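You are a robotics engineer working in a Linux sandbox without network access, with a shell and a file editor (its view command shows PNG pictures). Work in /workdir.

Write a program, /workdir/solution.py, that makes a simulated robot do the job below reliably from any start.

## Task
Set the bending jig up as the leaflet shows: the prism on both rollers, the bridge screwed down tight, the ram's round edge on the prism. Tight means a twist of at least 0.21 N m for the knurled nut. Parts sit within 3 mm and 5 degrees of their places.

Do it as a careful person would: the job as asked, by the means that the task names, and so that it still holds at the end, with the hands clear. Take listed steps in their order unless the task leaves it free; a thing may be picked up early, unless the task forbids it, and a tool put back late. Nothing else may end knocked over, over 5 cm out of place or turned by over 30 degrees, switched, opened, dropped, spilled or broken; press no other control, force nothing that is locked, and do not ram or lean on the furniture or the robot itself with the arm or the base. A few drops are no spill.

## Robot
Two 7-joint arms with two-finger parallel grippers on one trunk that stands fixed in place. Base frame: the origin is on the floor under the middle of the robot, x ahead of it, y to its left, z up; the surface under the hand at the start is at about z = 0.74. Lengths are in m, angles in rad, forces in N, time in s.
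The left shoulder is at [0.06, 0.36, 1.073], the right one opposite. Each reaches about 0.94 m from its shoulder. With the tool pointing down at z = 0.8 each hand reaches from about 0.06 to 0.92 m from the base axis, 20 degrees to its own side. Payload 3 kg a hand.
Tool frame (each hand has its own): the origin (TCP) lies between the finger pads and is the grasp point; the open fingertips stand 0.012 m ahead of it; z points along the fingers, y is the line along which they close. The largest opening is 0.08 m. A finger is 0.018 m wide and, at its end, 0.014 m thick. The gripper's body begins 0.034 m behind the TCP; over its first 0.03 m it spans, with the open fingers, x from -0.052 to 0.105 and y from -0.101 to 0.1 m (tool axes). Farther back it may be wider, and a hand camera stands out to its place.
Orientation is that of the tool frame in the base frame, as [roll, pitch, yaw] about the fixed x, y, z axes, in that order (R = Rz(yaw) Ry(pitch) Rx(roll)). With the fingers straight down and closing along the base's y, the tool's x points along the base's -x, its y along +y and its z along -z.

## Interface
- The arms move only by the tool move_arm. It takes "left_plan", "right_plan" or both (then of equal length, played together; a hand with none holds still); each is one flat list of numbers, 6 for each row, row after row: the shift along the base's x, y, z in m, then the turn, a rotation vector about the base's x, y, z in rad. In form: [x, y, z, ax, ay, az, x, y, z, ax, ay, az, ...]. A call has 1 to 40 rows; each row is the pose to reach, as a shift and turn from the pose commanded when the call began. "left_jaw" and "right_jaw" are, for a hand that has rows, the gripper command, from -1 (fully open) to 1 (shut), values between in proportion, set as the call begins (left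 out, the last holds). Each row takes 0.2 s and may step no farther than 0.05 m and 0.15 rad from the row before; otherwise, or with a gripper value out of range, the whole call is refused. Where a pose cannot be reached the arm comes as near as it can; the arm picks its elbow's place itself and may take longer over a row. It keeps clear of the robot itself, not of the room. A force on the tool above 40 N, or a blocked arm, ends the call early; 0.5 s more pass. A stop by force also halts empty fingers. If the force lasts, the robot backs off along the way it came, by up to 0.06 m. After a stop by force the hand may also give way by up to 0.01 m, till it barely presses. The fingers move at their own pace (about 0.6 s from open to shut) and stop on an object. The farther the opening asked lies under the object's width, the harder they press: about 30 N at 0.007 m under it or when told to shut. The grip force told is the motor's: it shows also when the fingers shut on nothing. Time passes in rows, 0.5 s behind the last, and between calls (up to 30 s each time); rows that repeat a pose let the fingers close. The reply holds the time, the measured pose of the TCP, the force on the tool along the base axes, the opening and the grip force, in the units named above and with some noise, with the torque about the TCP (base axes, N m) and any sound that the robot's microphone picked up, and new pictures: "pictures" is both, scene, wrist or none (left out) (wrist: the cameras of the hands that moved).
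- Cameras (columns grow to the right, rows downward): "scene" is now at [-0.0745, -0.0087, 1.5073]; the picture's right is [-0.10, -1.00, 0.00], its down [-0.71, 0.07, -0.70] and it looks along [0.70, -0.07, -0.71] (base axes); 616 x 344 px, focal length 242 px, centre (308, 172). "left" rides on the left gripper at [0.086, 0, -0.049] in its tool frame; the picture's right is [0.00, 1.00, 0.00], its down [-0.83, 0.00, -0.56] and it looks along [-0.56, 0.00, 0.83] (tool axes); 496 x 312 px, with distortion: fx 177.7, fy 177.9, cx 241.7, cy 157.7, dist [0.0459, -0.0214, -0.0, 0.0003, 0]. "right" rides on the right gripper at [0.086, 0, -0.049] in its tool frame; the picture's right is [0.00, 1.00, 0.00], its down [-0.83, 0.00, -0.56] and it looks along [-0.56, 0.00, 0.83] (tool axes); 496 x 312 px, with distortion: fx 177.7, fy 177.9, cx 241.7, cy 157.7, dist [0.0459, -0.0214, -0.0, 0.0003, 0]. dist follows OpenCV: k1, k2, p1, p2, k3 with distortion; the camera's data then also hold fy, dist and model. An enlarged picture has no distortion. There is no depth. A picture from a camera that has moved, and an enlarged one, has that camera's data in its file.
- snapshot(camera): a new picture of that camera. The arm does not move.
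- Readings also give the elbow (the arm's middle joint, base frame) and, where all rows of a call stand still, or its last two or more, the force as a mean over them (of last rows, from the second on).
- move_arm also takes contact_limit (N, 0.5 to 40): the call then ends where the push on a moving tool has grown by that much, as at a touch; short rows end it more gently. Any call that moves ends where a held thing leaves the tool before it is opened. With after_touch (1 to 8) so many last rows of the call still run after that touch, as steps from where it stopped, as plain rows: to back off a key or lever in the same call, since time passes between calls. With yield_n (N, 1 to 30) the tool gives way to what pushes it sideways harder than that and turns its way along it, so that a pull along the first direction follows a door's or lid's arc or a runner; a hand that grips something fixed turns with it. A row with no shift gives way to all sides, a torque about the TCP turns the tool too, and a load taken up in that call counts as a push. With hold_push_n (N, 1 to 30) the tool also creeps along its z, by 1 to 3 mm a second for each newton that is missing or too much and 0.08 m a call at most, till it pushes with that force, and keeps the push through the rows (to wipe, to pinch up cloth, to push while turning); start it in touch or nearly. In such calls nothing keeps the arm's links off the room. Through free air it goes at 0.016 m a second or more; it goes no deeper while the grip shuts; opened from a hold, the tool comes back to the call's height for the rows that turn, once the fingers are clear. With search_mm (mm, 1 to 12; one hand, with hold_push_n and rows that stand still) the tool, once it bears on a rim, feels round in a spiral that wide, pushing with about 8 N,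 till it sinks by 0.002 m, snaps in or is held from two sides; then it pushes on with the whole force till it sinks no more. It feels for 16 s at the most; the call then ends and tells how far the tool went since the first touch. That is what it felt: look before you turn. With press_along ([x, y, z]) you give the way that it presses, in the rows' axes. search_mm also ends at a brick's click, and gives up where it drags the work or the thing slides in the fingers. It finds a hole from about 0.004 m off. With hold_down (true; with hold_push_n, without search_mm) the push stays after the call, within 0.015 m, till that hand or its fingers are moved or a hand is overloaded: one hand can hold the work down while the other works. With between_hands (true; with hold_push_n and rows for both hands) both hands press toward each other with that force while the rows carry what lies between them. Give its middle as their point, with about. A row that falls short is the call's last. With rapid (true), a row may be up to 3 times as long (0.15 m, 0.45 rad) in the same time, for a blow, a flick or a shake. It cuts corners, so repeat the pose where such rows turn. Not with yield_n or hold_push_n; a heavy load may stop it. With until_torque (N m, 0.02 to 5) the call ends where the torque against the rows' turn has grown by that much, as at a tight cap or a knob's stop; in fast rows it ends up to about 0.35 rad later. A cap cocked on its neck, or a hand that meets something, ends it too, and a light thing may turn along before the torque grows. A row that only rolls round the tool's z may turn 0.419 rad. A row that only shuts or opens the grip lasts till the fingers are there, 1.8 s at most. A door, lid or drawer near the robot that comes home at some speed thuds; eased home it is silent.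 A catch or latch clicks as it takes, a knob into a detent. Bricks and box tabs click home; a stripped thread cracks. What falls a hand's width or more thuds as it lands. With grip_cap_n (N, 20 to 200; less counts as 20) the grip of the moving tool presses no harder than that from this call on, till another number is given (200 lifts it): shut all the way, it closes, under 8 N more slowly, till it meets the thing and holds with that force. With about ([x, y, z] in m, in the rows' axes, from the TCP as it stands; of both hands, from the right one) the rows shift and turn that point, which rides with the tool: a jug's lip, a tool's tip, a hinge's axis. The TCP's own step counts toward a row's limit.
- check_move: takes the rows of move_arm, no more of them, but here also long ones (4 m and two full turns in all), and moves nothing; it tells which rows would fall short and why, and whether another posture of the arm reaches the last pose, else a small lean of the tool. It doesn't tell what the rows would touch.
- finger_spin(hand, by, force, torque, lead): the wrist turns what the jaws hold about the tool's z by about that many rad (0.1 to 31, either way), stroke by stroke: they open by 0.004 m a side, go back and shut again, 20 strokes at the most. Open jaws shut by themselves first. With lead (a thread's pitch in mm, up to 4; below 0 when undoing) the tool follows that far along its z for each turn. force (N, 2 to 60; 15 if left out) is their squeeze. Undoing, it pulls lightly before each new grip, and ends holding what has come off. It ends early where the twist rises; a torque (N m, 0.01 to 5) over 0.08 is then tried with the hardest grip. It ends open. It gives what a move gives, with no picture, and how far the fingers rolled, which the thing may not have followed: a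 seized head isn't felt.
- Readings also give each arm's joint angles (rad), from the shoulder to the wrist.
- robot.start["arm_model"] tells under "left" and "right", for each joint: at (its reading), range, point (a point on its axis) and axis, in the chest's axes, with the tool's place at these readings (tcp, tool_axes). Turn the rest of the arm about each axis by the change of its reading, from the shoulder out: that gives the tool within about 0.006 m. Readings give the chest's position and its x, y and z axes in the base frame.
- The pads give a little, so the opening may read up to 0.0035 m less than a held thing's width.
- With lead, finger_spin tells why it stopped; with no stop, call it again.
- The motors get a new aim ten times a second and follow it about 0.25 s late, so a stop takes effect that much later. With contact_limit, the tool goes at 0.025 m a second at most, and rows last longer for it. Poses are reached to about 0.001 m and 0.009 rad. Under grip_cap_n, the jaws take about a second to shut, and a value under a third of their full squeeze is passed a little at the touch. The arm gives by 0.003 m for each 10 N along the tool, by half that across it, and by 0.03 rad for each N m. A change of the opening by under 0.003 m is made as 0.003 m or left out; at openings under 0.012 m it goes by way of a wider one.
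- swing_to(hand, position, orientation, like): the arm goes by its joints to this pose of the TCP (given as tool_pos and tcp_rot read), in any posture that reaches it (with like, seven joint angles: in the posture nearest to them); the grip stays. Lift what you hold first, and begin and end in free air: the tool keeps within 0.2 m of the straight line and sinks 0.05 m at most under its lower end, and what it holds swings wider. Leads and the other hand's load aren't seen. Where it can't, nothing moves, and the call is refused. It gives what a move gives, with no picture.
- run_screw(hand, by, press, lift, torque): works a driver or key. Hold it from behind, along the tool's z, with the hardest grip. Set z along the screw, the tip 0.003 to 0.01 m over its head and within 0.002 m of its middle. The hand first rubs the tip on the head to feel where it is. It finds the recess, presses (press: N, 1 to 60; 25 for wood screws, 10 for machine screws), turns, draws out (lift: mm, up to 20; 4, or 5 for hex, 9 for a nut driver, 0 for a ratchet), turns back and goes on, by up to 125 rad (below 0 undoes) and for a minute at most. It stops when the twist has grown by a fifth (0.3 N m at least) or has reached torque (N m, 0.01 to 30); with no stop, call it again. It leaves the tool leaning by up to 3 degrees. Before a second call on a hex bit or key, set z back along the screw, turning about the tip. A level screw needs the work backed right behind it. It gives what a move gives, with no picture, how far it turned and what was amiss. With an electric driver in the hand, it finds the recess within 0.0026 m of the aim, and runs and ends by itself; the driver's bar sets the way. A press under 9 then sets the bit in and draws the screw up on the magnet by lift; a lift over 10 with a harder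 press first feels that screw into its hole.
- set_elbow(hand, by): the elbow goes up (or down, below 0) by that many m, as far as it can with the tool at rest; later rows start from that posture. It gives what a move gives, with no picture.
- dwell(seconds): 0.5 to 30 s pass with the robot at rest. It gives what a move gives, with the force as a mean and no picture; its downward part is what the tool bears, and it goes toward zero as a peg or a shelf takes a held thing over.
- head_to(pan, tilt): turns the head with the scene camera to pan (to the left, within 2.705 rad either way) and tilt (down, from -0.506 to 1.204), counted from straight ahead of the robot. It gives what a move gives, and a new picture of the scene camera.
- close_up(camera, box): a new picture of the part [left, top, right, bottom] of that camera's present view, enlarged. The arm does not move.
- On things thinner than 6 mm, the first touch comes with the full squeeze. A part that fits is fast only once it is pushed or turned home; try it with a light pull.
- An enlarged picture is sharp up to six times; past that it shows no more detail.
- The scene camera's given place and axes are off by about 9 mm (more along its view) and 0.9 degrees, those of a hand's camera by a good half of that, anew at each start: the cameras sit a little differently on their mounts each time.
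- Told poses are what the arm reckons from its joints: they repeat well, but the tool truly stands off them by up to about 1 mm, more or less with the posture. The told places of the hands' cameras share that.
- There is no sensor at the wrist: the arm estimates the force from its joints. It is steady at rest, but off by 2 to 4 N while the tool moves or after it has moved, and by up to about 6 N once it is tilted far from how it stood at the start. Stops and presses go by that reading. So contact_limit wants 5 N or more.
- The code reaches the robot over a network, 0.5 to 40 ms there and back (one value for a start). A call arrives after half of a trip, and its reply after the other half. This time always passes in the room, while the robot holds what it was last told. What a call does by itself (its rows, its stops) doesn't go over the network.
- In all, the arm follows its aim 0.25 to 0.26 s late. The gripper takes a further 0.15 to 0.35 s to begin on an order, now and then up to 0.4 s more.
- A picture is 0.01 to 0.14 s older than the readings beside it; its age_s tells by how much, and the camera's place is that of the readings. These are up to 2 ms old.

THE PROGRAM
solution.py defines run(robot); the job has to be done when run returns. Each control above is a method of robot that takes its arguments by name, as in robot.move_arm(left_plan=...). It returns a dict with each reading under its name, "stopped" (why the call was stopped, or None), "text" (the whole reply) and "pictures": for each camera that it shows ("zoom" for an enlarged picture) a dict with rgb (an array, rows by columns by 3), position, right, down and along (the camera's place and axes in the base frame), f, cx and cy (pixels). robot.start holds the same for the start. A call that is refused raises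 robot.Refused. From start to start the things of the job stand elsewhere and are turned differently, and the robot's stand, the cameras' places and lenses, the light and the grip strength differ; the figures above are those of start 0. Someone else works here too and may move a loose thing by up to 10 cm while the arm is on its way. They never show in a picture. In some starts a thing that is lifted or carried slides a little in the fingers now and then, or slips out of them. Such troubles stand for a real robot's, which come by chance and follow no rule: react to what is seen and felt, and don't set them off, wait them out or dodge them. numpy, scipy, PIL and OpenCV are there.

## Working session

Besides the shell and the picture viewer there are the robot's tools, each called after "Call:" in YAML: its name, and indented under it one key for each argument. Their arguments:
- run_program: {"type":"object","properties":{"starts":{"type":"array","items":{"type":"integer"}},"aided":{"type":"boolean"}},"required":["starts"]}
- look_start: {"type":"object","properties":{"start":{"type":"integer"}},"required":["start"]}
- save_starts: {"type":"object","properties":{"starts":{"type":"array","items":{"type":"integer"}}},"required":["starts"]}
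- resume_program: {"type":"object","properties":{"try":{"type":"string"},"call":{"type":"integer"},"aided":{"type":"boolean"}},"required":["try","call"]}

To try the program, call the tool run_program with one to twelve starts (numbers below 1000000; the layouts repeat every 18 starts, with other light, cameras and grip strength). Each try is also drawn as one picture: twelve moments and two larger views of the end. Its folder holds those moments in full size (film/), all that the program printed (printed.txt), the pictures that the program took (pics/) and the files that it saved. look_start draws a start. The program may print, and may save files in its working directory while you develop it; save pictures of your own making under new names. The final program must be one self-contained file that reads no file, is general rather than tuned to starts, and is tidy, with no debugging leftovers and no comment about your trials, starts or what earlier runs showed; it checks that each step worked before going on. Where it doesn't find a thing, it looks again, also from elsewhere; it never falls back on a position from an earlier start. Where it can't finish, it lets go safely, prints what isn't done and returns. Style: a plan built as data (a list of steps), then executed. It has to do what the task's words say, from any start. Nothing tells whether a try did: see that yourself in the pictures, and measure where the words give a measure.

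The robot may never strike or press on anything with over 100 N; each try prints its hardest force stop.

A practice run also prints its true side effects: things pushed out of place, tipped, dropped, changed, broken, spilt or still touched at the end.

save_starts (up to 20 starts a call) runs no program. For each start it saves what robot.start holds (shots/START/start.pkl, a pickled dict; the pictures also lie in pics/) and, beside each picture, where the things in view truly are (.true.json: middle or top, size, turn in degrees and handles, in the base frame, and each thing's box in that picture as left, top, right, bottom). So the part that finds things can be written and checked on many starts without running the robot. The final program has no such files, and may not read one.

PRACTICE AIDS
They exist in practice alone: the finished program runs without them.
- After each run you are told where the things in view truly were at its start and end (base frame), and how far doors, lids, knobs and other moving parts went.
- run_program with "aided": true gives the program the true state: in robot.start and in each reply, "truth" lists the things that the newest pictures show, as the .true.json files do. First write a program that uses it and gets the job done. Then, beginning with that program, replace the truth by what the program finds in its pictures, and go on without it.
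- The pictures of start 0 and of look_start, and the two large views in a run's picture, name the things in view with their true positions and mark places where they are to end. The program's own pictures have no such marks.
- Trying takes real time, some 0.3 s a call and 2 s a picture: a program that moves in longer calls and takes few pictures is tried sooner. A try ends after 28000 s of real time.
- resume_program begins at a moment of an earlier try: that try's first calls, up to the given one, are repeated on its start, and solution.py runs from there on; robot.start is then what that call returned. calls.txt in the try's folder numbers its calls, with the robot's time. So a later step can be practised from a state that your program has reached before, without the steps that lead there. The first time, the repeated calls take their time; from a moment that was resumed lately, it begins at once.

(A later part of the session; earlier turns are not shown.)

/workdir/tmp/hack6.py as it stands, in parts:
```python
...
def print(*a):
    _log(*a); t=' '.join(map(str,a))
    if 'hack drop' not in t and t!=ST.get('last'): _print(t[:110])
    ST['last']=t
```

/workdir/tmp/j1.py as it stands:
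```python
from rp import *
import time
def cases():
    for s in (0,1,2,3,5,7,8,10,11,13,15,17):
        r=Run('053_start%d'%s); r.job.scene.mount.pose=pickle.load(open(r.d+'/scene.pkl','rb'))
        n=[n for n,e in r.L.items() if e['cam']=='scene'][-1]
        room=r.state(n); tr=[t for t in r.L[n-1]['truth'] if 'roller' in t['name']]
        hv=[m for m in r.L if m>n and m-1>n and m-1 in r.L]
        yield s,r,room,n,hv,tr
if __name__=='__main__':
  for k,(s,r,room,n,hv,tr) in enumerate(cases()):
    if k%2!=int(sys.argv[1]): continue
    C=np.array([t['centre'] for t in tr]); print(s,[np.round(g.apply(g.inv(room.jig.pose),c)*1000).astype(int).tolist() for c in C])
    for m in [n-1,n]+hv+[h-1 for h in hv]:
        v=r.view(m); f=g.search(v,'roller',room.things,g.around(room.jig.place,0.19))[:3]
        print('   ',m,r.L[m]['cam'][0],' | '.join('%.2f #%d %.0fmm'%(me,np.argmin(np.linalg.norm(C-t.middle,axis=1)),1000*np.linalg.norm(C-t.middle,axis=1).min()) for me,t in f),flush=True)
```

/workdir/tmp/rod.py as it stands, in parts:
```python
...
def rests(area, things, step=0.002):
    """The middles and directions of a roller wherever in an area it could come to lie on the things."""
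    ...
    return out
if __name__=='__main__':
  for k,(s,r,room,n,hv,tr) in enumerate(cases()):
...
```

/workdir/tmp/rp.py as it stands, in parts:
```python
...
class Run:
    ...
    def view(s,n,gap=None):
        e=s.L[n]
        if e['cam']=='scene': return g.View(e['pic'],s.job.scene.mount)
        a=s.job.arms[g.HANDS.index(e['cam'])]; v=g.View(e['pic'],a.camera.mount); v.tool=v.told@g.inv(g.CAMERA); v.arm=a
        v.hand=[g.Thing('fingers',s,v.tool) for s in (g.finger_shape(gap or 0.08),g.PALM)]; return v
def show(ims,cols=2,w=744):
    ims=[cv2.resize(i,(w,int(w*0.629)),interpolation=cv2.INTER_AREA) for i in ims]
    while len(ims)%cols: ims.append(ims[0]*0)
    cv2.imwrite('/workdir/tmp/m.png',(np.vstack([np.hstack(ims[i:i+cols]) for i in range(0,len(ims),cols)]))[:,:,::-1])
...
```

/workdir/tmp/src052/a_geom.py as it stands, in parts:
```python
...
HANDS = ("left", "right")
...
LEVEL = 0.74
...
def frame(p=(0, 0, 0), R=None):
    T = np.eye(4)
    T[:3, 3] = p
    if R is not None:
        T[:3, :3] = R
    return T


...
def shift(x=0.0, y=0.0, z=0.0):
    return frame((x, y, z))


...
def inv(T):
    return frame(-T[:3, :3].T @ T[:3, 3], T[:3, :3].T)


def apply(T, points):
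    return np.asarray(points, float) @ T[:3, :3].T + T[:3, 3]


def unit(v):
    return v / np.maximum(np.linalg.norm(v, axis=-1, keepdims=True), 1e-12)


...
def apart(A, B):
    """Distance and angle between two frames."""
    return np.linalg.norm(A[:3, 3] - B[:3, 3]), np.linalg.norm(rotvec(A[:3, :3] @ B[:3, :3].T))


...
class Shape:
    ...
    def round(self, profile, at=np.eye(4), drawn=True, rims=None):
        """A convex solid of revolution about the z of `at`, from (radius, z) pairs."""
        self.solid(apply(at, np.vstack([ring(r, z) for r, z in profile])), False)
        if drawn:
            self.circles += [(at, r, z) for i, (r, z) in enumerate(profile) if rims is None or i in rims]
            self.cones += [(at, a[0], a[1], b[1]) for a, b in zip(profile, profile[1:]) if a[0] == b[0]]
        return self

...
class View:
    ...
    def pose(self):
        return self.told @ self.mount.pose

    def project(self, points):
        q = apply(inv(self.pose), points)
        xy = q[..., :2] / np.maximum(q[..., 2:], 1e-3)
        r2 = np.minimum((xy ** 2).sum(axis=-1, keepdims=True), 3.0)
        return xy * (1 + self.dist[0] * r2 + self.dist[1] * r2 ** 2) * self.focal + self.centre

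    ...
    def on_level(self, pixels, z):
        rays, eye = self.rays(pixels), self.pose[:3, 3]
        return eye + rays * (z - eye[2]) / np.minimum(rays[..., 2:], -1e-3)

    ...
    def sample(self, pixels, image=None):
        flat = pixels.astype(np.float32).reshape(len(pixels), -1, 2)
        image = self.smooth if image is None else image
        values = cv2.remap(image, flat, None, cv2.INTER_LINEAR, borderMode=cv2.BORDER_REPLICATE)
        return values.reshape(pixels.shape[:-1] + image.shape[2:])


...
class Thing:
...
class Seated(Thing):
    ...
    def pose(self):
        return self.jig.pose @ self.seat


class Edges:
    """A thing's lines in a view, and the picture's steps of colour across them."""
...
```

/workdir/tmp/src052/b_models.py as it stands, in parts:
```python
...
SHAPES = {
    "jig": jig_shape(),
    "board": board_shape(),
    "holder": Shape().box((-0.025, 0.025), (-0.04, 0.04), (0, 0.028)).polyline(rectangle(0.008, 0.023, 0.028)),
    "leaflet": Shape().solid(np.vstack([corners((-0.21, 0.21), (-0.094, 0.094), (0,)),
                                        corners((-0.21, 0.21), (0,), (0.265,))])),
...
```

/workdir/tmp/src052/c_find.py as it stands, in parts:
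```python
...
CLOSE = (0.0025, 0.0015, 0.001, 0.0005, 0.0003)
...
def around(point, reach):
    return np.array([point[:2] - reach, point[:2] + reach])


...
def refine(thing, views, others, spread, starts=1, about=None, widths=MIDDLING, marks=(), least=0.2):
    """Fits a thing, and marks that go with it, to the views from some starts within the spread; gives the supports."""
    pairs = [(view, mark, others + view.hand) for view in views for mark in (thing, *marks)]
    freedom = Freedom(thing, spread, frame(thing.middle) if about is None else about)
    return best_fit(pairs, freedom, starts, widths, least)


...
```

```bash
cd /workdir && cat src/d_arm.py
```

```text
# ---------------------------------------------------------------- the arm's links

UPRIGHT = np.array([0, 0, 0.4, 0, 0, 0, 0])  # the elbow is highest where the upper arm isn't rolled
ELBOW_ROOM = 0.5  # how far to its side an elbow may swing, as the cameras don't show what stands there


class Chain:
    """An arm's joints, from the model that the robot tells."""

    def __init__(self, start, hand):
        model = start["arm_model"][hand]
        chest = frame(start["chest position"], np.transpose(start["chest axes"]))
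        self.at = np.array(model["at"], float)
        self.low, self.high = np.transpose(model["range"])
        self.axes = unit(np.array(model["axis"], float)) @ chest[:3, :3].T
        self.points = apply(chest, model["point"])
        self.tool = chest @ frame(model["tcp"], Rotation.from_matrix(np.transpose(model["tool_axes"])).as_matrix())
        self.shoulder = self.points[1]
        elbow, wrist, flange = self.points[3], self.points[5], apply(self.tool, -0.207 * Z)
        self.side = 1 if hand == "left" else -1
        back, inward = self.axes[4] * np.sign(self.axes[4] @ (elbow - wrist)), -self.side * self.axes[5]
        balls = [(3, elbow, 0.085), (5, flange, 0.055), (5, wrist, 0.055), (5, apply(self.tool, -0.24 * Z), 0.05)]
        balls += [(4, wrist + s * back, 0.065) for s in (0.17, 0.24, 0.31)]
        balls += [(4, wrist + s * back + k * inward, 0.052) for s in (0, 0.08) for k in (-0.02, 0.045, 0.09)]
        self.links, self.centres, self.radii = (np.array(v) for v in zip(*balls))
        self.sideways = max(0.7, (self.side * self.centres[:, 1] + self.radii).max() + 0.04)

    def moves(self, q):
        """How each link has moved from the model's posture."""
        moves, T = [], np.eye(4)
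        for axis, point, angle in zip(self.axes, self.points, q - self.at):
            R = rot(axis * angle)
            T = T @ frame(point - R @ point, R)
            moves.append(T)
        return np.array(moves)

    def pose(self, q):
        return self.moves(q)[-1] @ self.tool

    def balls(self, q):
        moves = self.moves(q)[self.links]
        return np.einsum("nij,nj->ni", moves[:, :3, :3], self.centres) + moves[:, :3, 3]

    def slack(self, q):
        return np.minimum(q - self.low, self.high - q)

    def solve(self, q, goal, rounds=12, ease=0.0):
        """The joints nearest to q for a pose of the tool, or None; `ease` draws them off their stops, elbow up."""
        q = np.array(q, float)
        for i in range(rounds):
            moves = self.moves(q)
            T = moves[-1] @ self.tool
            error = np.r_[goal[:3, 3] - T[:3, 3], 0.3 * cv2.Rodrigues(goal[:3, :3] @ T[:3, :3].T)[0].ravel()]
            easing = ease > 0 and i < rounds - 8
            if np.linalg.norm(error) < 2e-4 and not easing:
                return q
            axes = np.einsum("nij,nj->ni", moves[:, :3, :3], self.axes)
            points = np.einsum("nij,nj->ni", moves[:, :3, :3], self.points) + moves[:, :3, 3]
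            J = np.hstack([np.cross(axes, T[:3, 3] - points), 0.3 * axes]).T
            drift = ease * easing * (np.exp(2 * (self.low - q)) - np.exp(2 * (q - self.high)) - UPRIGHT * q)
            for _ in range(2):
                step = drift + J.T @ np.linalg.solve(J @ J.T + 1e-4 * np.eye(6), error - J @ drift)
                stuck = (self.slack(q) < 1e-6) & (self.slack(q + step) < 0)
                if not stuck.any():
                    break
                J[:, stuck] = 0
            q = np.clip(q + step / max(1, np.abs(step).max() / 0.4), self.low, self.high)
        return None

    def follow(self, q, poses):
        """The joints along a row of poses, or None where the arm can't keep to it."""
        path = []
        for pose in poses:
            last, q = q, self.solve(q, pose)
            if q is None or np.abs(q - last).max() > 0.6:
                return None
            path.append(q)
        return path

    def eased(self, q, pose):
        """Joints with the elbow up and far from their stops, or None, and their pose: the given one, in free air."""
        pose = raised(pose, max(pose[2, 3], LEVEL + 0.22))
        return self.solve(np.r_[q[0] + q[2], 0, 0, q[3:]], pose, rounds=60, ease=0.5), pose

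    def span(self, poses):
        """How far from the shoulder the wrist has to be, at the least."""
        way = poses[..., :3, 3] - self.shoulder
        along = (way * poses[..., :3, 2]).sum(axis=-1)
        return np.hypot(along - 0.207, np.linalg.norm(np.cross(way, poses[..., :3, 2]), axis=-1) - 0.088)


# ---------------------------------------------------------------- keeping clear

class Room:
    """The table's top and the things that are known on it."""

    def __init__(self):
        self.area, self.things, self.jig = RANGE, [], None
        self.balks = []  # poses of the tool that something unknown has kept it from

    def loose(self, kind):
        return [t for t in self.things if t.kind == kind and t.seat is None]

    def besides(self, thing):
        return [t for t in self.things if t is not thing]

    def taken(self, thing, skip=None):
        """Whether another of its kind is already known to lie there."""
        return any(t.kind == thing.kind and np.linalg.norm(t.middle - thing.middle) < 0.015 for t in self.besides(skip))

    def seated(self, kind):
        return [t for t in self.things if t.kind == kind and t.seat is not None]

    def swap(self, thing, new):
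        self.things[self.things.index(thing)] = new
        return new

    def clearance(self, tool, parts, skip=(), most=0.02):
        """How near the parts that ride with the tool come to the table and the things."""
        for part in parts:
            pose = tool @ part.pose
            tips, (low, high) = apply(pose, part.shape.vertices), part.shape.bounds
            most = min(most, tips[:, 2].min() - LEVEL)
            for thing in self.things:
                T, berth = inv(pose) @ thing.pose, 0.005 * (thing.kind == "leaflet")
                hull, reach = apply(T, thing.shape.hull), most + berth
                if thing in skip or (hull.min(axis=0) > high + reach).any() or (hull.max(axis=0) < low - reach).any():
                    continue
                points = apply(T, thing.shape.skin)
                points = points[((points > low - reach) & (points < high + reach)).all(axis=1)]
                if len(points):
                    most = min(most, part.shape.distance(points).min() - berth, thing.distance(tips).min() - berth)
                if most < 0:
                    return most
        return most

    def admits(self, chain, q):
        """Whether the arm's links keep off the table, the things, the room's side and the other hand at rest."""
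        centres, radii = chain.balls(q), chain.radii + 0.01
        out, up = chain.side * centres[:, 1], centres[:, 2] - LEVEL
        if (up < radii).any() or (out + radii > chain.sideways).any() or (out - radii < -0.36).any():
            return False
        if out[0] > ELBOW_ROOM:
            return False
        return all((thing.distance(centres) > radii).all() for thing in self.things)

    def follow(self, chain, q, poses):
        """The joints at the end of a row of poses, or None where the arm can't keep to it with room to spare."""
        path = chain.follow(q, poses)
        fine = path and all(chain.slack(p).min() > 0.03 and p[3] > 0.62 and self.admits(chain, p) for p in path)
        return path[-1] if fine else None


def glide(A, B, extra_turns):
    """Poses from A to B that turn about the vertical the short way round, and by some full turns more."""
    (yaw, lean), (yaw_b, lean_b) = yaw_and_lean(A), yaw_and_lean(B)
    by = (yaw_b - yaw + np.pi) % (2 * np.pi) - np.pi + 2 * np.pi * extra_turns
    n = int(max(apart(A, B)[0] / 0.04, np.hypot(by, 1.2 * np.linalg.norm(lean_b - lean)) / 0.125)) + 1
    return [tool_pose(A[:3, 3] + s * (B[:3, 3] - A[:3, 3]), yaw + s * by, lean + s * (lean_b - lean))
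            for s in np.arange(1, n + 1) / n]


def route(room, chain, q, start, goal, parts):
    """A way up, across and down that keeps clear, with the joints at its end; None if there is none."""
    def clear(poses, margin):
        return all(room.clearance(T, parts, most=margin) >= margin for T in poses)

    def high(poses):
        return all(apply(T @ p.pose, p.shape.vertices)[:, 2].min() > LEVEL + 0.05 for T in poses for p in parts)

    lower, upper = sorted((start[2, 3], goal[2, 3]))
    levels = [z for z in LEVEL + np.array([0.1, 0.15, 0.2, 0.25, 0.31]) if z > lower + 0.01]
    for z in sorted(levels + [lower, upper], key=lambda z: (z < upper, abs(z - upper))):
        A, B = raised(start, z), raised(goal, z)
        up, descent = (line(start, A) if z != start[2, 3] else []), (line(B, goal, 0.02) if z != goal[2, 3] else [])
        if not (high([A, B]) and clear([A, B], 0.01)):
            continue
        if not clear(descent, 0.002):
            return None
        top = room.follow(chain, q, up) if up else q
        if top is None:
            continue
        for inward in (0, 0.12):
            for turns in sorted((0, -1, 1), key=lambda k: len(glide(A, B, k)))[:2]:
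                across = glide(A, B, turns)
                bulge = inward * np.sin(np.linspace(0, np.pi, len(across) + 1)[1:])
                across = [shift(-b) @ T for b, T in zip(bulge, across)]
                across = [T for P, Q in zip([A] + across, across) for T in line(P, Q, 0.048)]
                end = room.follow(chain, top, across + descent)
                if end is not None and high(across) and clear(across, 0.01):
                    return up + across + descent, end
    return None


# ---------------------------------------------------------------- driving an arm

class Trouble(Exception):
    """A step didn't come out as meant."""


class Arm:
    def __init__(self, robot, hand, room):
        self.robot, self.hand, self.room = robot, hand, room
        self.chain, self.camera = Chain(robot.start, hand), Camera(robot, hand)
        self.side = self.chain.side
        self.body = Thing("hand", body_shape(self.side), np.eye(4))
        self.rest = tool_pose((0.42, 0.5 * self.side, LEVEL + 0.28))
        self.home = self.chain.eased(self.chain.at, self.rest)
        self.bias, self.jig, self.load, self.width = np.zeros(3), None, None, 0.0
        self.note(robot.start)
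        self.aim = self.reading

    def note(self, reply):
        told = {key[len(self.hand) + 1:]: value for key, value in reply.items() if key.startswith(self.hand)}
        self.reading = frame(told["tool_pos"], Rotation.from_euler("xyz", told["tcp_rot"]).as_matrix())
        self.q, self.gap, self.stop = np.array(told["joint angles"]), told["finger_gap"], reply["stopped"]
        self.force, self.torque = np.array(told["wrist_force"]), np.array(told["torque"])

    @property
    def pose(self):
        return frame(self.bias) @ self.reading

    @property
    def wanted(self):
        return frame(self.bias) @ self.aim

    @property
    def holds(self):
        return self.gap > self.width - 0.006

    def parts(self, gap, load=None):
        """What rides with the tool, in its frame."""
        return [self.body, Thing("fingers", finger_shape(round(gap, 4)), np.eye(4))] + [load] * (load is not None)

    def move(self, poses, gap=None, **options):
        """Plays the poses as rows; tells whether the last one was reached."""
        poses = [frame(-self.bias) @ T for T in poses]
        if gap is not None:
            options[self.hand + "_jaw"] = float(np.clip(1 - gap / 0.04, -1, 1))
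        if apart(self.aim, poses[0])[0] > 0.045 or apart(self.aim, poses[0])[1] > 0.14:
            poses = line(self.aim, poses[0])[:-1] + poses
        for i in range(0, len(poses), 40):
            start, some = self.aim, poses[i:i + 40]
            rows = np.array([np.r_[T[:3, 3] - start[:3, 3], rotvec(T[:3, :3] @ start[:3, :3].T)] for T in some])
            for last, row in zip(rows[:, 3:], rows[1:, 3:]):
                if last @ row < -4:
                    row -= 2 * np.pi * unit(row)
            self.note(self.robot.move_arm(**{self.hand + "_plan": np.ravel(rows).tolist()}, **options))
            self.aim = some[-1]
            if self.stop and "on the row's line" in self.stop:
                way = unit(self.aim[:3, 3] - start[:3, 3])
                self.aim = frame(way * (way @ (self.reading - self.aim)[:3, 3])) @ self.aim
            distance, angle = apart(self.aim, self.reading)
            if distance > 0.0025 or angle > 0.025 or (self.stop and "measured one" in self.stop):
                self.aim = self.reading
            if self.stop or distance > 0.006 or angle > 0.06:
                return False
        return True

    def go(self, goal, step=0.02, seen=None, **options):
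        """Goes straight to the goal; told where the tool was seen to be, it makes up for that too."""
        goal = goal if seen is None else goal @ inv(seen) @ self.wanted
        return self.move(line(self.wanted, goal, step), **options)

    def jaws(self, gap):
        """Opens or shuts the fingers, and waits for them."""
        self.move([self.wanted], gap)

    def travel(self, goal, gap=None):
        """Goes up, across and down to the goal, with what the hand holds."""
        for posture in (None, self.chain.eased(self.q, self.pose), self.home):
            if posture:
                self.relax(*posture)
                self.jaws(gap)
            way = route(self.room, self.chain, self.q, self.pose, goal, self.parts(max(self.gap, gap or 0), self.load))
            if way:
                if not self.move(way[0] + [goal], gap):
                    raise Trouble(f"the {self.hand} arm stopped on its way ({self.stop})")
                return
        raise Trouble(f"the {self.hand} arm has no clear way")

    def relax(self, q, pose):
        """Lifts the tool into free air, and swings the arm to an easier posture."""
        if self.move(line(self.pose, raised(self.pose, pose[2, 3])), contact_limit=15) and q is not None:
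            angles = Rotation.from_matrix(pose[:3, :3]).as_euler("xyz")
            with contextlib.suppress(self.robot.Refused):
                self.note(self.robot.set_elbow(hand=self.hand, by=0.3))
            with contextlib.suppress(self.robot.Refused):
                self.note(self.robot.swing_to(hand=self.hand, position=pose[:3, 3].tolist(),
                                              orientation=angles.tolist(), like=q.tolist()))
            self.aim = self.reading

    def park(self):
        if apart(self.pose, self.rest)[0] > 0.02:
            self.travel(self.rest)
            if abs(self.q[2]) > 0.6:
                self.relax(*self.home)

    def look(self, points=None):
        """A picture of the hand's camera, which also tells the tool's place more truly than the readings do."""
        view = self.camera.take(points, self.pose @ CAMERA)
        tool = view.told @ inv(CAMERA)
        view.hand = [Thing("fingers", shape, tool) for shape in (finger_shape(round(self.gap, 4)), PALM)]
        self.bias += (0.5 if self.bias.any() else 1) * (tool[:3, 3] - self.pose[:3, 3])
        view.tool, view.closer = tool, self.look
        return view
```

```bash
cd /workdir/tmp && cat > j3.py <<'EOF'
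from rod import *
def refs(r,cam):
    return [n for n,e in sorted(r.L.items()) if e['cam']==cam][:3]
def change(view, ref, z):
    px=np.dstack(np.meshgrid(np.arange(view.size[0]),np.arange(view.size[1])))
    old=ref.sample(ref.project(view.on_level(px,z)))
    d=np.log(view.smooth+10)-np.log(old+10)
    return d-np.median(d,axis=(0,1))
if __name__=='__main__':
    ims=[]
    for k,(s,r,room,n,hv,tr) in enumerate(cases()):
        if s not in map(int,sys.argv[1:]): continue
        cam=r.L[hv[0]]['cam']; R=refs(r,cam); print(s,cam,R,hv)
        room.jig.pose=r.job.arms[HANDS.index(cam)].jig
        for m in hv:
            v=r.view(m-1); ref=min((r.view(x) for x in R),key=lambda x:apart(x.told,v.told)[0]); print(np.round(apart(ref.told,v.told),4))
            d=change(v,ref,LEVEL+0.025); im=np.uint8(np.clip(128+200*d,0,255))
            c=v.project(room.jig.place+0.02*Z).astype(int); ims.append(np.ascontiguousarray(im[max(c[1]-75,0):c[1]+75,max(c[0]-120,0):c[0]+120]))
    show(ims,3,480)
EOF
OMP_NUM_THREADS=1 python3 j3.py 2 7 8 10
```

```text
2 left [5, 7, 9] [71, 74, 77]
[0.0184 0.0146]
[0.0187 0.0097]
[0.0187 0.01  ]
7 left [5, 7, 9] [68, 71, 74]
[0.0151 0.0038]
[0.0148 0.0038]
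[0.0158 0.0019]
8 left [5, 7, 9] [68, 71, 74]
[0.0054 0.0048]
[0.0068 0.0065]
[0.0059 0.0053]
10 left [5, 7, 9] [71, 74, 77]
[0.0271 0.0106]
[0.0294 0.0081]
[0.027  0.0065]
```

View /workdir/tmp/m.png

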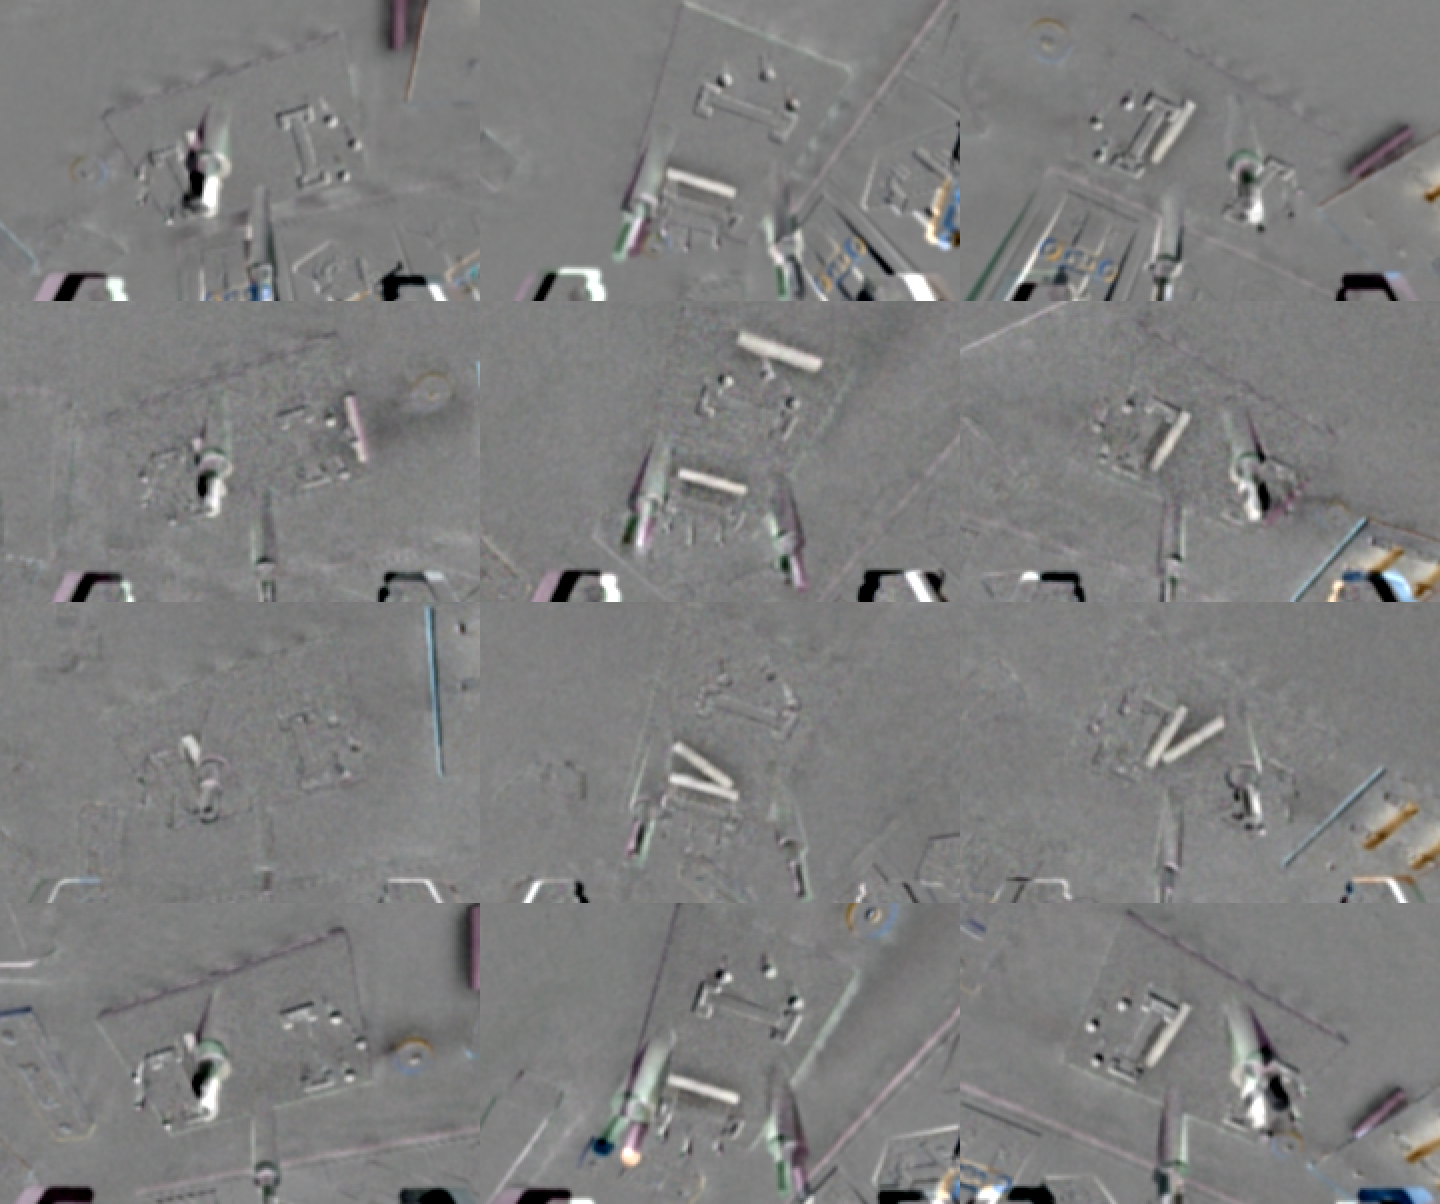

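```bash
cd /workdir && cat src/e_choose.py
```

```text
# ---------------------------------------------------------------- choosing grips

HOVER, LONGEST = 0.07, 0.712
PUSHING_HANDS = (0, (0,)), (0.08, (4, 10, 16)), (0, (10, 20, 25, 30)), (0.08, (22, 28))  # opening, rolls in degrees


class Grip(NamedTuple):
    arm: Arm
    part: Thing
    pose: np.ndarray  # of the tool, in the part's frame
    width: float
    opening: float = 0.0
    goal: np.ndarray = None  # the part's pose when it is let go
    bears: bool = False  # whether the fingertips press on the part's top

    @property
    def grasp(self):
        return self.part.pose @ self.pose


@lru_cache
def grip_poses(kind, rough):
    """Poses of the tool in a part's frame, with their costs and the part's widths; rough ones only serve to move it."""
    handling, poses, costs, widths = HANDLING[kind], [], [], []
    sits = list(itertools.product((0, -8, 8) if rough else (0,), (0, 0.002, 0.004)))
    backs = [turn(X, deg(roll)) @ shift(z=-handling.back - more) for roll, more in sits]
    for (point, axis, width), sign in itertools.product(handling.holds + handling.makeshifts * rough, (1, -1)):
        z = unit(np.cross(axis, Y)) if abs(axis @ Y) < 0.9 else -Z
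        approaches = frame(point, np.column_stack([np.cross(sign * axis, z), sign * axis, z])) @ spins(Y, 5)
        poses.append(products(approaches, backs))
        off_middle = 600 * np.linalg.norm(point - SHAPES[kind].middle)
        costs += [off_middle + abs(roll) + 3000 * more for roll, more in sits] * len(approaches)
        widths += [width] * len(poses[-1])
    return np.vstack(poses), np.array(costs), np.array(widths)


def pinches(grip):
    """Whether both pads come down far enough beside the part to take it."""
    x, y, z = apply(inv(grip.pose), grip.part.shape.skin).T
    y = y[(np.abs(x) < 0.0075) & (z < 0.0095) & (z > -0.0055)]
    return len(y) > 0 and min(y.max(), -y.min()) > 0.44 * grip.width


def awkwardness(arm, poses, steepest=53):
    """A cost for each of some poses of the tool: its lean in degrees, with more for a long reach or a far turn."""
    lean = np.degrees(np.arccos(np.clip(-poses[:, 2, 2], -1, 1)))
    span, way = arm.chain.span(poses), poses[:, :3, 3] - arm.chain.shoulder
    outward = (unit(way[:, :2]) * poses[:, :2, 0]).sum(axis=1)
    cost = lean * (1 if steepest < 60 else 0.2) + 400 * np.maximum(span - 0.67, 0) + 8 * (1 + outward)
    return np.where((lean < steepest) & (span < LONGEST), cost - 30 * arm.side * way[:, 1], np.inf)


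def placing_costs(arm, load, goals):
    """The ram is taken lying, and so is stood upright with the hand about level."""
    return awkwardness(arm, goals @ inv(load.pose), 112 if load.kind == "ram" and goals[0, 2, 2] > 0.99 else 53)


def placings(arm, load, width, goals, skip=(), least=0.001):
    """Each (cost, number) of a goal at which the hand has room to let go of its load, the cheapest first."""
    costs = placing_costs(arm, load, goals)
    for k in np.argsort(costs)[:16]:
        if np.isfinite(costs[k]):
            room = arm.room.clearance(goals[k] @ inv(load.pose), arm.parts(width + 0.008), skip, 0.004)
            if room > least:
                yield costs[k] + 3000 * (0.004 - room), k


def arrives(arm, q, start, end, rise, parts):
    """The joints with which the arm gets from a pose of the tool to over another and down to it, or None."""
    over = shift(z=rise) @ end
    for posture, pose in ((q, start), arm.chain.eased(q, start)):
        way = posture is not None and route(arm.room, arm.chain, posture, pose, over, parts)
        there = arm.room.follow(arm.chain, way[1], line(over, end, 0.02)) if way else None
        if there is not None:
            return there
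    return None


def open_above(grip):
    """Whether the open hand can come straight down on the part."""
    poses, hand = line(shift(z=HOVER) @ grip.grasp, grip.grasp, 0.012), grip.arm.parts(grip.opening)
    return all(grip.arm.room.clearance(T, hand, most=0.002) > 0.0008 for T in poses)


def workable(grip, rise):
    """Whether the arm can come down on the part, and then bring it to its goal."""
    arm, over = grip.arm, shift(z=HOVER) @ grip.grasp
    q = arrives(arm, arm.q, arm.pose, grip.grasp, HOVER, arm.parts(grip.opening)) if open_above(grip) else None
    q = None if q is None else arm.chain.solve(q, over)
    if q is None:
        return False
    things, arm.room.things = arm.room.things, arm.room.besides(grip.part)
    q = arrives(arm, q, over, grip.goal @ grip.pose, rise, arm.parts(grip.width, grip.part.at(inv(grip.pose))))
    arm.room.things = things
    return q is not None


def choose_grip(arms, parts, goals, rise, rough=False):
    """The best way to take one of the parts and bring it to one of the goals, or None."""
    options, order = [], itertools.count()
    for arm, part in itertools.product(arms, parts):
        poses, costs, widths = grip_poses(part.kind, rough)
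        grasps = part.pose @ poses
        lowest = grasps[:, 2, 3] + 0.012 * grasps[:, 2, 2] - np.abs(grasps[:, 2, 0]) * 0.0088
        lowest -= np.abs(grasps[:, 2, 1]) * (widths / 2 + 0.019)
        lifts = np.maximum(LEVEL + 0.0014 - lowest, 0)
        grasps[:, 2, 3] += lifts
        poses = inv(part.pose) @ grasps
        astray = np.minimum(np.linalg.norm(grasps[:, :3, :3] - arm.pose[:3, :3], axis=(1, 2)), 1)
        hovering = np.linalg.norm(arm.pose[:3, 3] - part.middle) < 2 * HOVER
        costs = costs + awkwardness(arm, grasps) + 3000 * lifts + (20 * astray if hovering else 25)
        for balk in arm.room.balks:
            off = grasps - balk
            costs += 80 * np.maximum(1 - np.linalg.norm(off * (1, 1, 1, 40), axis=(1, 2)), 0)
        for k in np.flatnonzero(np.isfinite(costs) & (lifts < (0.009 if rough and part.kind == "nut" else 0.0005))):
            least = placing_costs(arm, part.at(inv(poses[k])), goals).min()
            if np.isfinite(least):
                options.append((costs[k] + least, next(order), costs[k], Grip(arm, part, poses[k], widths[k])))
    heapq.heapify(options)
    patience = 60
    while options and patience:
        _, _, cost, grip = heapq.heappop(options)
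        if grip.goal is not None:
            if workable(grip, rise):
                return grip
            patience -= 1
        elif pinches(grip):
            arm = grip.arm
            room, opening = max(((arm.room.clearance(grip.grasp, arm.parts(opening), most=0.004), opening)
                                 for opening in grip.width + np.array([0.02, 0.01])), key=lambda o: o[0] + 0.1 * o[1])
            cost += 3000 * (0.004 - room) + 500 * (grip.width + 0.02 - opening)
            ends = placings(arm, grip.part.at(inv(grip.pose)), grip.width, goals, [grip.part])
            for more, k in itertools.islice(ends, 2 * int(room > 0.0012)):
                heapq.heappush(options, (cost + more, next(order), cost, grip._replace(opening=opening, goal=goals[k])))
    return None


def free_spot(room, part):
    """A point of the table that is free and near at hand."""
    low, high = np.maximum(room.area[0] + 0.1, (0.42, -0.34)), np.minimum(room.area[1] - 0.1, (0.64, 0.34))
    spots = corners(np.arange(low[0], high[0], 0.02), np.arange(low[1], high[1], 0.02), (LEVEL,))
    space = np.min([thing.distance(spots + 0.01 * Z) for thing in room.besides(part)], axis=0)
    return spots[np.argmax(np.minimum(space, 0.13) - 0.1 * np.linalg.norm(spots - part.middle, axis=1))]


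def free_poses(room, part):
    """Poses of a part on a free spot; one that is on edge or overturned leans so far that it falls the rest."""
    yaws, lie = np.arange(0, 360, 15), LIES[part.kind][0].pose
    if on_edge(part):
        lie = shift(z=0.008) @ turn(Y, deg(-39)) @ LIES[part.kind][1].pose
    elif part.kind == "ram":
        yaws = np.arange(90, 271, 15)
    elif part.kind == "nut" and part.pose[2, 2] < 0.9:
        lie = lying("nut", 103 if part.pose[2, 2] < -0.5 else 18)
    lies = frame(free_spot(room, part)) @ np.array([turn(Z, deg(yaw)) for yaw in yaws]) @ lie
    return products(lies, HANDLING[part.kind].alike if lie[2, 2] < 0.99 or part.kind == "roller" else [np.eye(4)])


def as_held(arm):
    """Poses of a hand's load on a free spot, however it lies, for which the fingers point straight down."""
    depth = max(apply(arm.load.pose, arm.load.shape.vertices)[:, 2].max(), 0.0135)
    spot = free_spot(arm.room, arm.load.at(arm.pose @ arm.load.pose))
    return frame(spot + depth * Z) @ spins(Z, 15) @ DOWN @ arm.load.pose


def slides(arms, part):
    """Shifts along the table that bring a part, past all else, nearer and into the open; the best first."""
    room, options = arms[0].room, []

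    def cramp(point):
        reach = min(np.linalg.norm((point - arm.chain.shoulder)[:2]) for arm in arms)
        tall = [thing.kind in ("jig", "leaflet") for thing in room.besides(part)]
        space = np.array([thing.distance(point[None])[0] for thing in room.besides(part)])
        return 2 * max(reach - 0.76, 0) + np.maximum(np.where(tall, 0.11, 0.06) - space, 0).sum()

    for angle in deg(np.arange(0, 360, 15)):
        for length in np.arange(0.01, 0.2, 0.01):
            way = length * rot(angle * Z)[:, 0]
            if room.clearance(frame(way + 0.007 * Z), [part], [part], 0.006) < min(0.005, length / 8):
                break
            gain = cramp(part.middle) - cramp(part.middle + way) - 0.15 * length
            options += [(gain, way)] if gain > 0.005 and length > 0.025 else []
    return [way for _, way in sorted(options, key=lambda option: -option[0])]


@lru_cache
def push_poses(gap, rolls):
    """Poses of the tool with the lowest edge of its fingers on the origin."""
    rolls, pitches = np.union1d(rolls, np.negative(rolls)), np.arange(-45, 46, 5)
    leans = [tool_pose((0, 0, 0), 0, deg([roll, pitch, 0])) for roll in rolls for pitch in pitches]
    backs = [shift(*np.sign(T[2, :2].round(3)) * (0.0088, gap / 2 + 0.01), -0.012) for T in leans]
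    return products(spins(Z, 15), np.array(leans) @ backs)


def choose_push(arms, part, points, ways, margin=0.003):
    """A way to set a fingertip on one of the points and move it one of the ways, or None.

    Where the shut hand doesn't get there, one finger of the open hand may, or the hand rolled to one side.
    """
    room = arms[0].room

    def passes(grip, way):
        poses, hand = [grip.grasp] + line(grip.grasp, frame(way) @ grip.grasp, 0.01), grip.arm.parts(grip.opening)
        return all(room.clearance(T, hand, [part], 0.004) > margin for T in poses)

    for gap, rolls in PUSHING_HANDS if ways else ():
        options, starts = [], []
        for point, arm in itertools.product(points, arms):
            poses = frame(point) @ push_poses(gap, rolls)
            costs = awkwardness(arm, poses) + 300 * np.linalg.norm((point - part.middle)[:2])
            options += [(cost, arm, pose) for cost, pose in zip(costs, poses) if np.isfinite(cost)]
        for _, arm, pose in sorted(options, key=lambda option: option[0]):
            grip = Grip(arm, part, inv(part.pose) @ pose, 0.0, gap)
            if passes(grip, ways[0] * (len(ways) == 1)) and open_above(grip):
                q = arrives(arm, arm.q, arm.pose, pose, HOVER, arm.parts(gap))
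                starts += [(grip, q)] * (q is not None)
            if len(starts) > 8:
                break
        for way, (grip, q) in itertools.product(ways, starts):
            poses = line(grip.grasp, frame(way) @ grip.grasp, 0.015)
            if passes(grip, way) and room.follow(grip.arm.chain, q, poses) is not None:
                return grip._replace(goal=frame(way) @ part.pose)
    return None


def choose_slide(arms, part):
    """A way to bear on a part's top and draw it to a better place, or None."""
    skin = apply(part.pose, part.shape.skin)
    tops = [np.r_[point[:2], skin[np.linalg.norm((skin - point)[:, :2], axis=1) < 0.016, 2].max() + 0.002]
            for point in apply(part.pose, HANDLING[part.kind].presses)]
    flat = part.bottom < LEVEL + (0.021 if on_plate(arms[0].room, part) else 0.003)
    grip = choose_push(arms, part, tops, slides(arms, part) if flat else [])
    return grip and grip._replace(bears=True)


def on_plate(room, part):
    return (np.abs(apply(inv(room.jig.pose), part.middle)) < (0.095, 0.065, 0.03)).all()


def choose_draw(arms, part):
    """A way to draw a roller off the jig's plate between a saddle and the posts, or to roll it into that lane."""
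    jig, draws, rolls = arms[0].room.jig.pose, [], []
    if part.kind != "roller" or not on_plate(arms[0].room, part):
        return None
    tops = apply(part.pose, corners((0,), np.linspace(-0.024, 0.024, 5), (0.005,))) + 0.008 * Z
    for x, y, z in sorted(apply(inv(jig), tops), key=lambda top: top[1]):
        off = np.copysign(SPAN_X / 2, x) - x
        aside = np.clip(off, -0.003, 0.003)
        draws += [((x + aside, y, z), (off - aside, end - y, 0)) for end in (-0.095, -0.07) if y - end > 0.02]
        rolls += [(k, abs(off), (x - k * aside, y, z), (3.5 * aside, 0, 0)) for k in (2, 1) if abs(off) > 0.003]
    for point, way in draws + [roll[2:] for roll in sorted(rolls, reverse=True)]:
        if grip := choose_push(arms, part, [apply(jig, point)], [jig[:3, :3] @ way], 0.003 if way[1] else 0.001):
            return grip._replace(bears=True)
    return None


def choose_shove(arms, part):
    """A way to push a roller along the channel between the board's ribs till its end stands out, or None."""
    for board in arms[0].room.loose("board"):
        x, y, _ = apply(inv(board.pose), part.middle)
        inside = part.kind == "roller" and abs(x) < 0.062 and abs(y - CHANNEL_Y) < 0.019
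        for side in sorted((-1, 1), key=lambda side: -side * x) * int(inside):
            start = apply(board.pose, (x - 0.05 * side, CHANNEL_Y, 0.0112))
            if grip := choose_push(arms, part, [start], [(0.075 * side - x) * board.pose[:3, 0]]):
                return grip
    return None


def choose_nudge(arms, part):
    """A way to push a part from the side toward where it has room, or None."""
    room, skin = arms[0].room, apply(part.pose, part.shape.skin)
    spot, low, top = free_spot(room, part), part.bottom, skin[:, 2].max()

    def cramp(way):
        space = min(thing.distance(skin + 0.03 * way).min() for thing in room.besides(part))
        return 0.3 * np.linalg.norm(part.middle + 0.03 * way - spot) - min(space, 0.05)

    for way in sorted(spins(Z, 30)[:, :3, 0], key=cramp)[:4 * (not part.aloft)]:
        back = ((part.middle - skin) @ way).max() + 0.02
        start = np.r_[(part.middle - back * way)[:2], max(top - 0.011, low + 0.003)]
        if grip := choose_push(arms, part, [start], [0.05 * way]):
            return grip
    return None
```

```bash
cd /workdir/tmp && cat > j4.py <<'EOF'
from j3 import *
SATC=float(os.environ.get('SATC',0.12))
def novelty(view, before, others):
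    pixels = np.dstack(np.meshgrid(*map(np.arange, view.size)))
    old = before.sample(before.project(view.on_level(pixels, LEVEL + 0.025)))
    change = np.log((view.smooth + 10) / (old + 10))
    change = np.linalg.norm(change - np.median(change, axis=(0, 1)), axis=2) ** 2
    change = np.float32(change / (change + SATC ** 2))
    for roller in [t for t in others if t.kind == 'roller']:
        cv2.fillConvexPoly(change, cv2.convexHull(np.int32(view.project(roller.surroundings).round())), 0)
    return change
def bars(view, change, middles, ways):
    across = 0.009 * unit(np.cross(ways, middles - view.pose[:3, 3]))
    means = []
    for k in (0, -1, 1):
        a, b = (view.project(middles + k * across + s * ways).astype(np.float32) for s in (-0.027, 0.027))
        pixels = a[:, None] + (b - a)[:, None] * np.linspace(0, 1, 10, dtype=np.float32)[:, None]
        i, j = np.int32(np.clip(pixels + 0.5, 0, view.size - 1)).transpose(2, 0, 1)
        means.append(change[j, i].mean(axis=1))
    return np.maximum(means[0] - (means[1] + means[2]) / 2, 0)
def strays(pairs, zooms, others, area, N=5):
    middles, ways = rests(area, others)
    per = np.array([bars(v, novelty(v, b, others), middles, ways) for v, b in pairs]); scores = per.mean(axis=0); found=[]
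    for _ in range(N):
        k = scores.argmax(); across = unit(np.cross(ways[k], Z))
        about = frame(middles[k], np.column_stack([across, ways[k], np.cross(across, ways[k])]))
        roller = Thing("roller", SHAPES["roller"], about @ shift(z=-0.005))
        sup = refine(roller, zooms, others, (0.002, 0.003, 0.002, 0.06, 0, 0.06), 4, about, CLOSE)
        cnt=[len(Edges(v,roller,0.001,others+v.hand).points) for v in zooms]
        found.append((scores[k], per[:,k], sup, cnt, roller, middles[k]))
        scores[np.linalg.norm(middles - middles[k], axis=1) < 0.01] = 0
    return found
if __name__=='__main__':
  for k,(s,r,room,n,hv,tr) in enumerate(cases()):
    if k%2!=int(sys.argv[1]): continue
    cam=r.L[hv[0]]['cam']; R=refs(r,cam); room.jig.pose=r.job.arms[HANDS.index(cam)].jig
    C=np.array([t['centre'] for t in tr]); t0=time.time()
    print(s,[np.round(g.apply(g.inv(room.jig.pose),c)*1000).astype(int).tolist() for c in C], [t.kind for t in room.things if t.kind=='roller'])
    V=[r.view(m-1) for m in hv]; pairs=[(v,min((r.view(x) for x in R),key=lambda x:apart(x.told,v.told)[0])) for v in V]
    for sc,per,sup,cnt,t,m0 in strays(pairs,[r.view(m) for m in hv],room.things,around(room.jig.place,0.13)):
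        d=np.linalg.norm(C-t.middle,axis=1); print('   %.2f'%sc,np.round(per,2),np.round(sup,2),cnt,'#%d %.0f>%.0f'%(d.argmin(),1000*np.linalg.norm(C[d.argmin()]-m0),1000*d.min()),'*'*int(d.min()<0.005))
    print('   %.0fs'%(time.time()-t0),flush=True)
EOF
export OMP_NUM_THREADS=1; python3 j4.py 0 > o0.txt 2>&1 & python3 j4.py 1 > o1.txt 2>&1; wait; cat o0.txt o1.txt
```

```text
0 [[-82, -47, 23], [-151, -74, 5]] []
   0.32 [0.35 0.24 0.36] [0.53 0.28 0.5 ] [79, 64, 48] #0 6>4 *
   0.29 [0.75 0.12 0.  ] [0.23 0.27 0.23] [13, 55, 56] #0 147>147 
   0.28 [0.29 0.   0.56] [0.   0.48 0.44] [0, 23, 45] #0 233>232 
   0.28 [0.48 0.07 0.3 ] [0.51 0.15 0.38] [61, 62, 48] #0 14>12 
   0.28 [0.84 0.   0.  ] [0.38 0.33 0.44] [15, 52, 57] #0 161>161 
   3s
2 [[31, -5, 23], [-135, -69, 5]] []
   0.44 [0.4  0.53 0.4 ] [0.09 0.   0.39] [32, 0, 49] #1 9>9 
   0.40 [0.36 0.48 0.36] [0.29 0.   0.26] [24, 0, 34] #1 12>12 
   0.37 [0.34 0.43 0.36] [0.05 0.   0.08] [38, 5, 51] #1 16>16 
   0.34 [0.8  0.23 0.  ] [0.18 0.38 0.18] [11, 53, 57] #0 52>51 
   0.34 [0.41 0.46 0.15] [0.21 0.38 0.3 ] [75, 73, 64] #1 98>98 
   3s
5 [[-87, 9, 23], [-121, 48, 14]] []
   0.58 [0.67 0.68 0.38] [0.42 0.06 0.45] [19, 32, 11] #0 87>87 
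   0.54 [0.58 0.62 0.41] [0.29 0.   0.2 ] [21, 31, 15] #0 81>81 
   0.52 [0.66 0.5  0.39] [0.17 0.09 0.12] [35, 22, 59] #0 184>184 
   0.50 [0.5  0.66 0.34] [0.47 0.07 0.17] [17, 30, 18] #0 93>93 
   0.49 [0.57 0.64 0.27] [0.23 0.11 0.29] [31, 37, 20] #0 71>71 
   3s
8 [[33, -4, 23], [12, -12, 23]] []
   0.30 [0.4  0.28 0.24] [0.12 0.37 0.25] [33, 46, 38] #0 16>16 
   0.29 [0.29 0.23 0.34] [0.43 0.59 0.34] [27, 44, 47] #0 2>2 *
   0.28 [0.43 0.2  0.22] [0.38 0.4  0.29] [39, 48, 39] #0 19>19 
   0.28 [0.34 0.14 0.37] [0.35 0.5  0.44] [31, 44, 55] #0 10>10 
   0.27 [0.73 0.08 0.  ] [0.47 0.42 0.28] [17, 52, 58] #0 50>50 
   3s
11 [[29, 11, 33], [-125, 12, 5]] []
   0.35 [0.25 0.54 0.26] [0.52 0.49 0.49] [30, 45, 60] #0 5>3 *
   0.34 [0.4  0.24 0.39] [0.22 0.3  0.4 ] [69, 57, 42] #1 11>10 
   0.33 [0.24 0.45 0.31] [0.31 0.47 0.36] [35, 49, 59] #0 8>7 
   0.33 [0.37 0.16 0.46] [0.13 0.12 0.47] [67, 65, 28] #1 29>29 
   0.32 [0.35 0.21 0.41] [0.16 0.17 0.52] [69, 64, 30] #1 18>18 
   3s
15 [[30, 5, 23], [-23, 2, 23]] []
   0.53 [0.58 0.52 0.5 ] [0.1  0.19 0.  ] [72, 48, 0] #0 118>118 
   0.51 [0.55 0.48 0.49] [0.08 0.11 0.  ] [41, 54, 20] #0 121>121 
   0.48 [0.54 0.41 0.47] [0.09 0.18 0.03] [33, 56, 28] #0 125>125 
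   0.48 [0.54 0.47 0.41] [0.12 0.26 0.  ] [76, 50, 4] #0 116>116 
   0.45 [0.57 0.41 0.38] [0.02 0.33 0.  ] [48, 54, 16] #0 117>117 
   3s
1 [[-17, -3, 23], [15, 1, 23]] []
   0.29 [0.33 0.39 0.14] [0.74 0.4  0.59] [66, 53, 30] #0 4>2 *
   0.27 [0.   0.58 0.24] [0.23 0.   0.28] [40, 0, 44] #1 68>68 
   0.25 [0.1  0.1  0.56] [0.24 0.3  0.31] [73, 53, 29] #0 34>34 
   0.25 [0.29 0.15 0.31] [0.26 0.32 0.38] [47, 50, 64] #1 31>32 
   0.25 [0.19 0.24 0.31] [0.24 0.34 0.4 ] [76, 64, 42] #0 36>35 
   3s
3 [[-1, -35, 23], [-108, -81, 5]] []
   0.35 [0.37 0.33 0.35] [0.62 0.54 0.62] [42, 27, 31] #0 4>3 *
   0.33 [0.17 0.52 0.3 ] [0.   0.41 0.03] [60, 63, 29] #1 103>103 
   0.33 [0.27 0.19 0.54] [0.19 0.44 0.21] [78, 62, 50] #0 50>50 
   0.33 [0.39 0.29 0.31] [0.22 0.39 0.16] [74, 69, 52] #0 60>60 
   0.33 [0.22 0.48 0.28] [0.21 0.45 0.11] [65, 53, 37] #0 73>73 
   3s
7 [[-91, 6, 23], [30, 0, 23]] []
   0.33 [0.36 0.28 0.34] [0.27 0.34 0.25] [33, 39, 52] #1 13>13 
   0.32 [0.37 0.41 0.2 ] [0.47 0.38 0.4 ] [59, 64, 42] #0 5>2 *
   0.31 [0.36 0.42 0.14] [0.68 0.48 0.34] [56, 61, 31] #0 7>5 *
   0.29 [0.38 0.16 0.33] [0.34 0.44 0.15] [40, 55, 47] #1 24>24 
   0.29 [0.18 0.43 0.26] [0.   0.11 0.02] [37, 24, 41] #1 118>118 
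   3s
10 [[32, -2, 23], [-180, -16, 5]] []
   0.54 [0.56 0.72 0.35] [0.   0.11 0.  ] [0, 44, 0] #0 153>153 
   0.53 [0.57 0.73 0.28] [0.   0.16 0.  ] [0, 32, 0] #0 162>162 
   0.51 [0.58 0.4  0.55] [0.55 0.17 0.61] [75, 59, 65] #0 86>89 
   0.49 [0.42 0.64 0.42] [0.17 0.19 0.  ] [30, 53, 0] #0 143>143 
   0.48 [0.51 0.32 0.63] [0.63 0.45 0.62] [73, 55, 65] #0 66>69 
   3s
13 [[3, 11, 23], [33, 2, 23]] []
   0.40 [0.48 0.32 0.41] [0.   0.18 0.24] [0, 68, 66] #1 137>136 
   0.39 [0.37 0.26 0.54] [0.   0.2  0.24] [0, 70, 76] #0 134>134 
   0.36 [0.41 0.35 0.32] [0.   0.14 0.15] [0, 70, 73] #0 133>133 
   0.30 [0.28 0.35 0.29] [0.58 0.55 0.52] [38, 51, 61] #0 4>1 *
   0.30 [0.29 0.23 0.39] [0.   0.09 0.35] [0, 68, 51] #1 137>137 
   3s
17 [[51, -1, 40], [-22, -9, 23]] []
   0.47 [0.44 0.38 0.59] [0.04 0.07 0.39] [23, 67, 71] #1 125>122 
   0.42 [0.35 0.54 0.37] [0.42 0.66 0.41] [59, 47, 63] #0 8>7 
   0.38 [0.37 0.23 0.54] [0.29 0.41 0.32] [34, 22, 41] #0 67>67 
   0.38 [0.25 0.41 0.47] [0.34 0.44 0.3 ] [36, 52, 37] #1 74>73 
   0.37 [0.47 0.4  0.25] [0.44 0.44 0.56] [59, 42, 61] #0 13>13 
   3s
```

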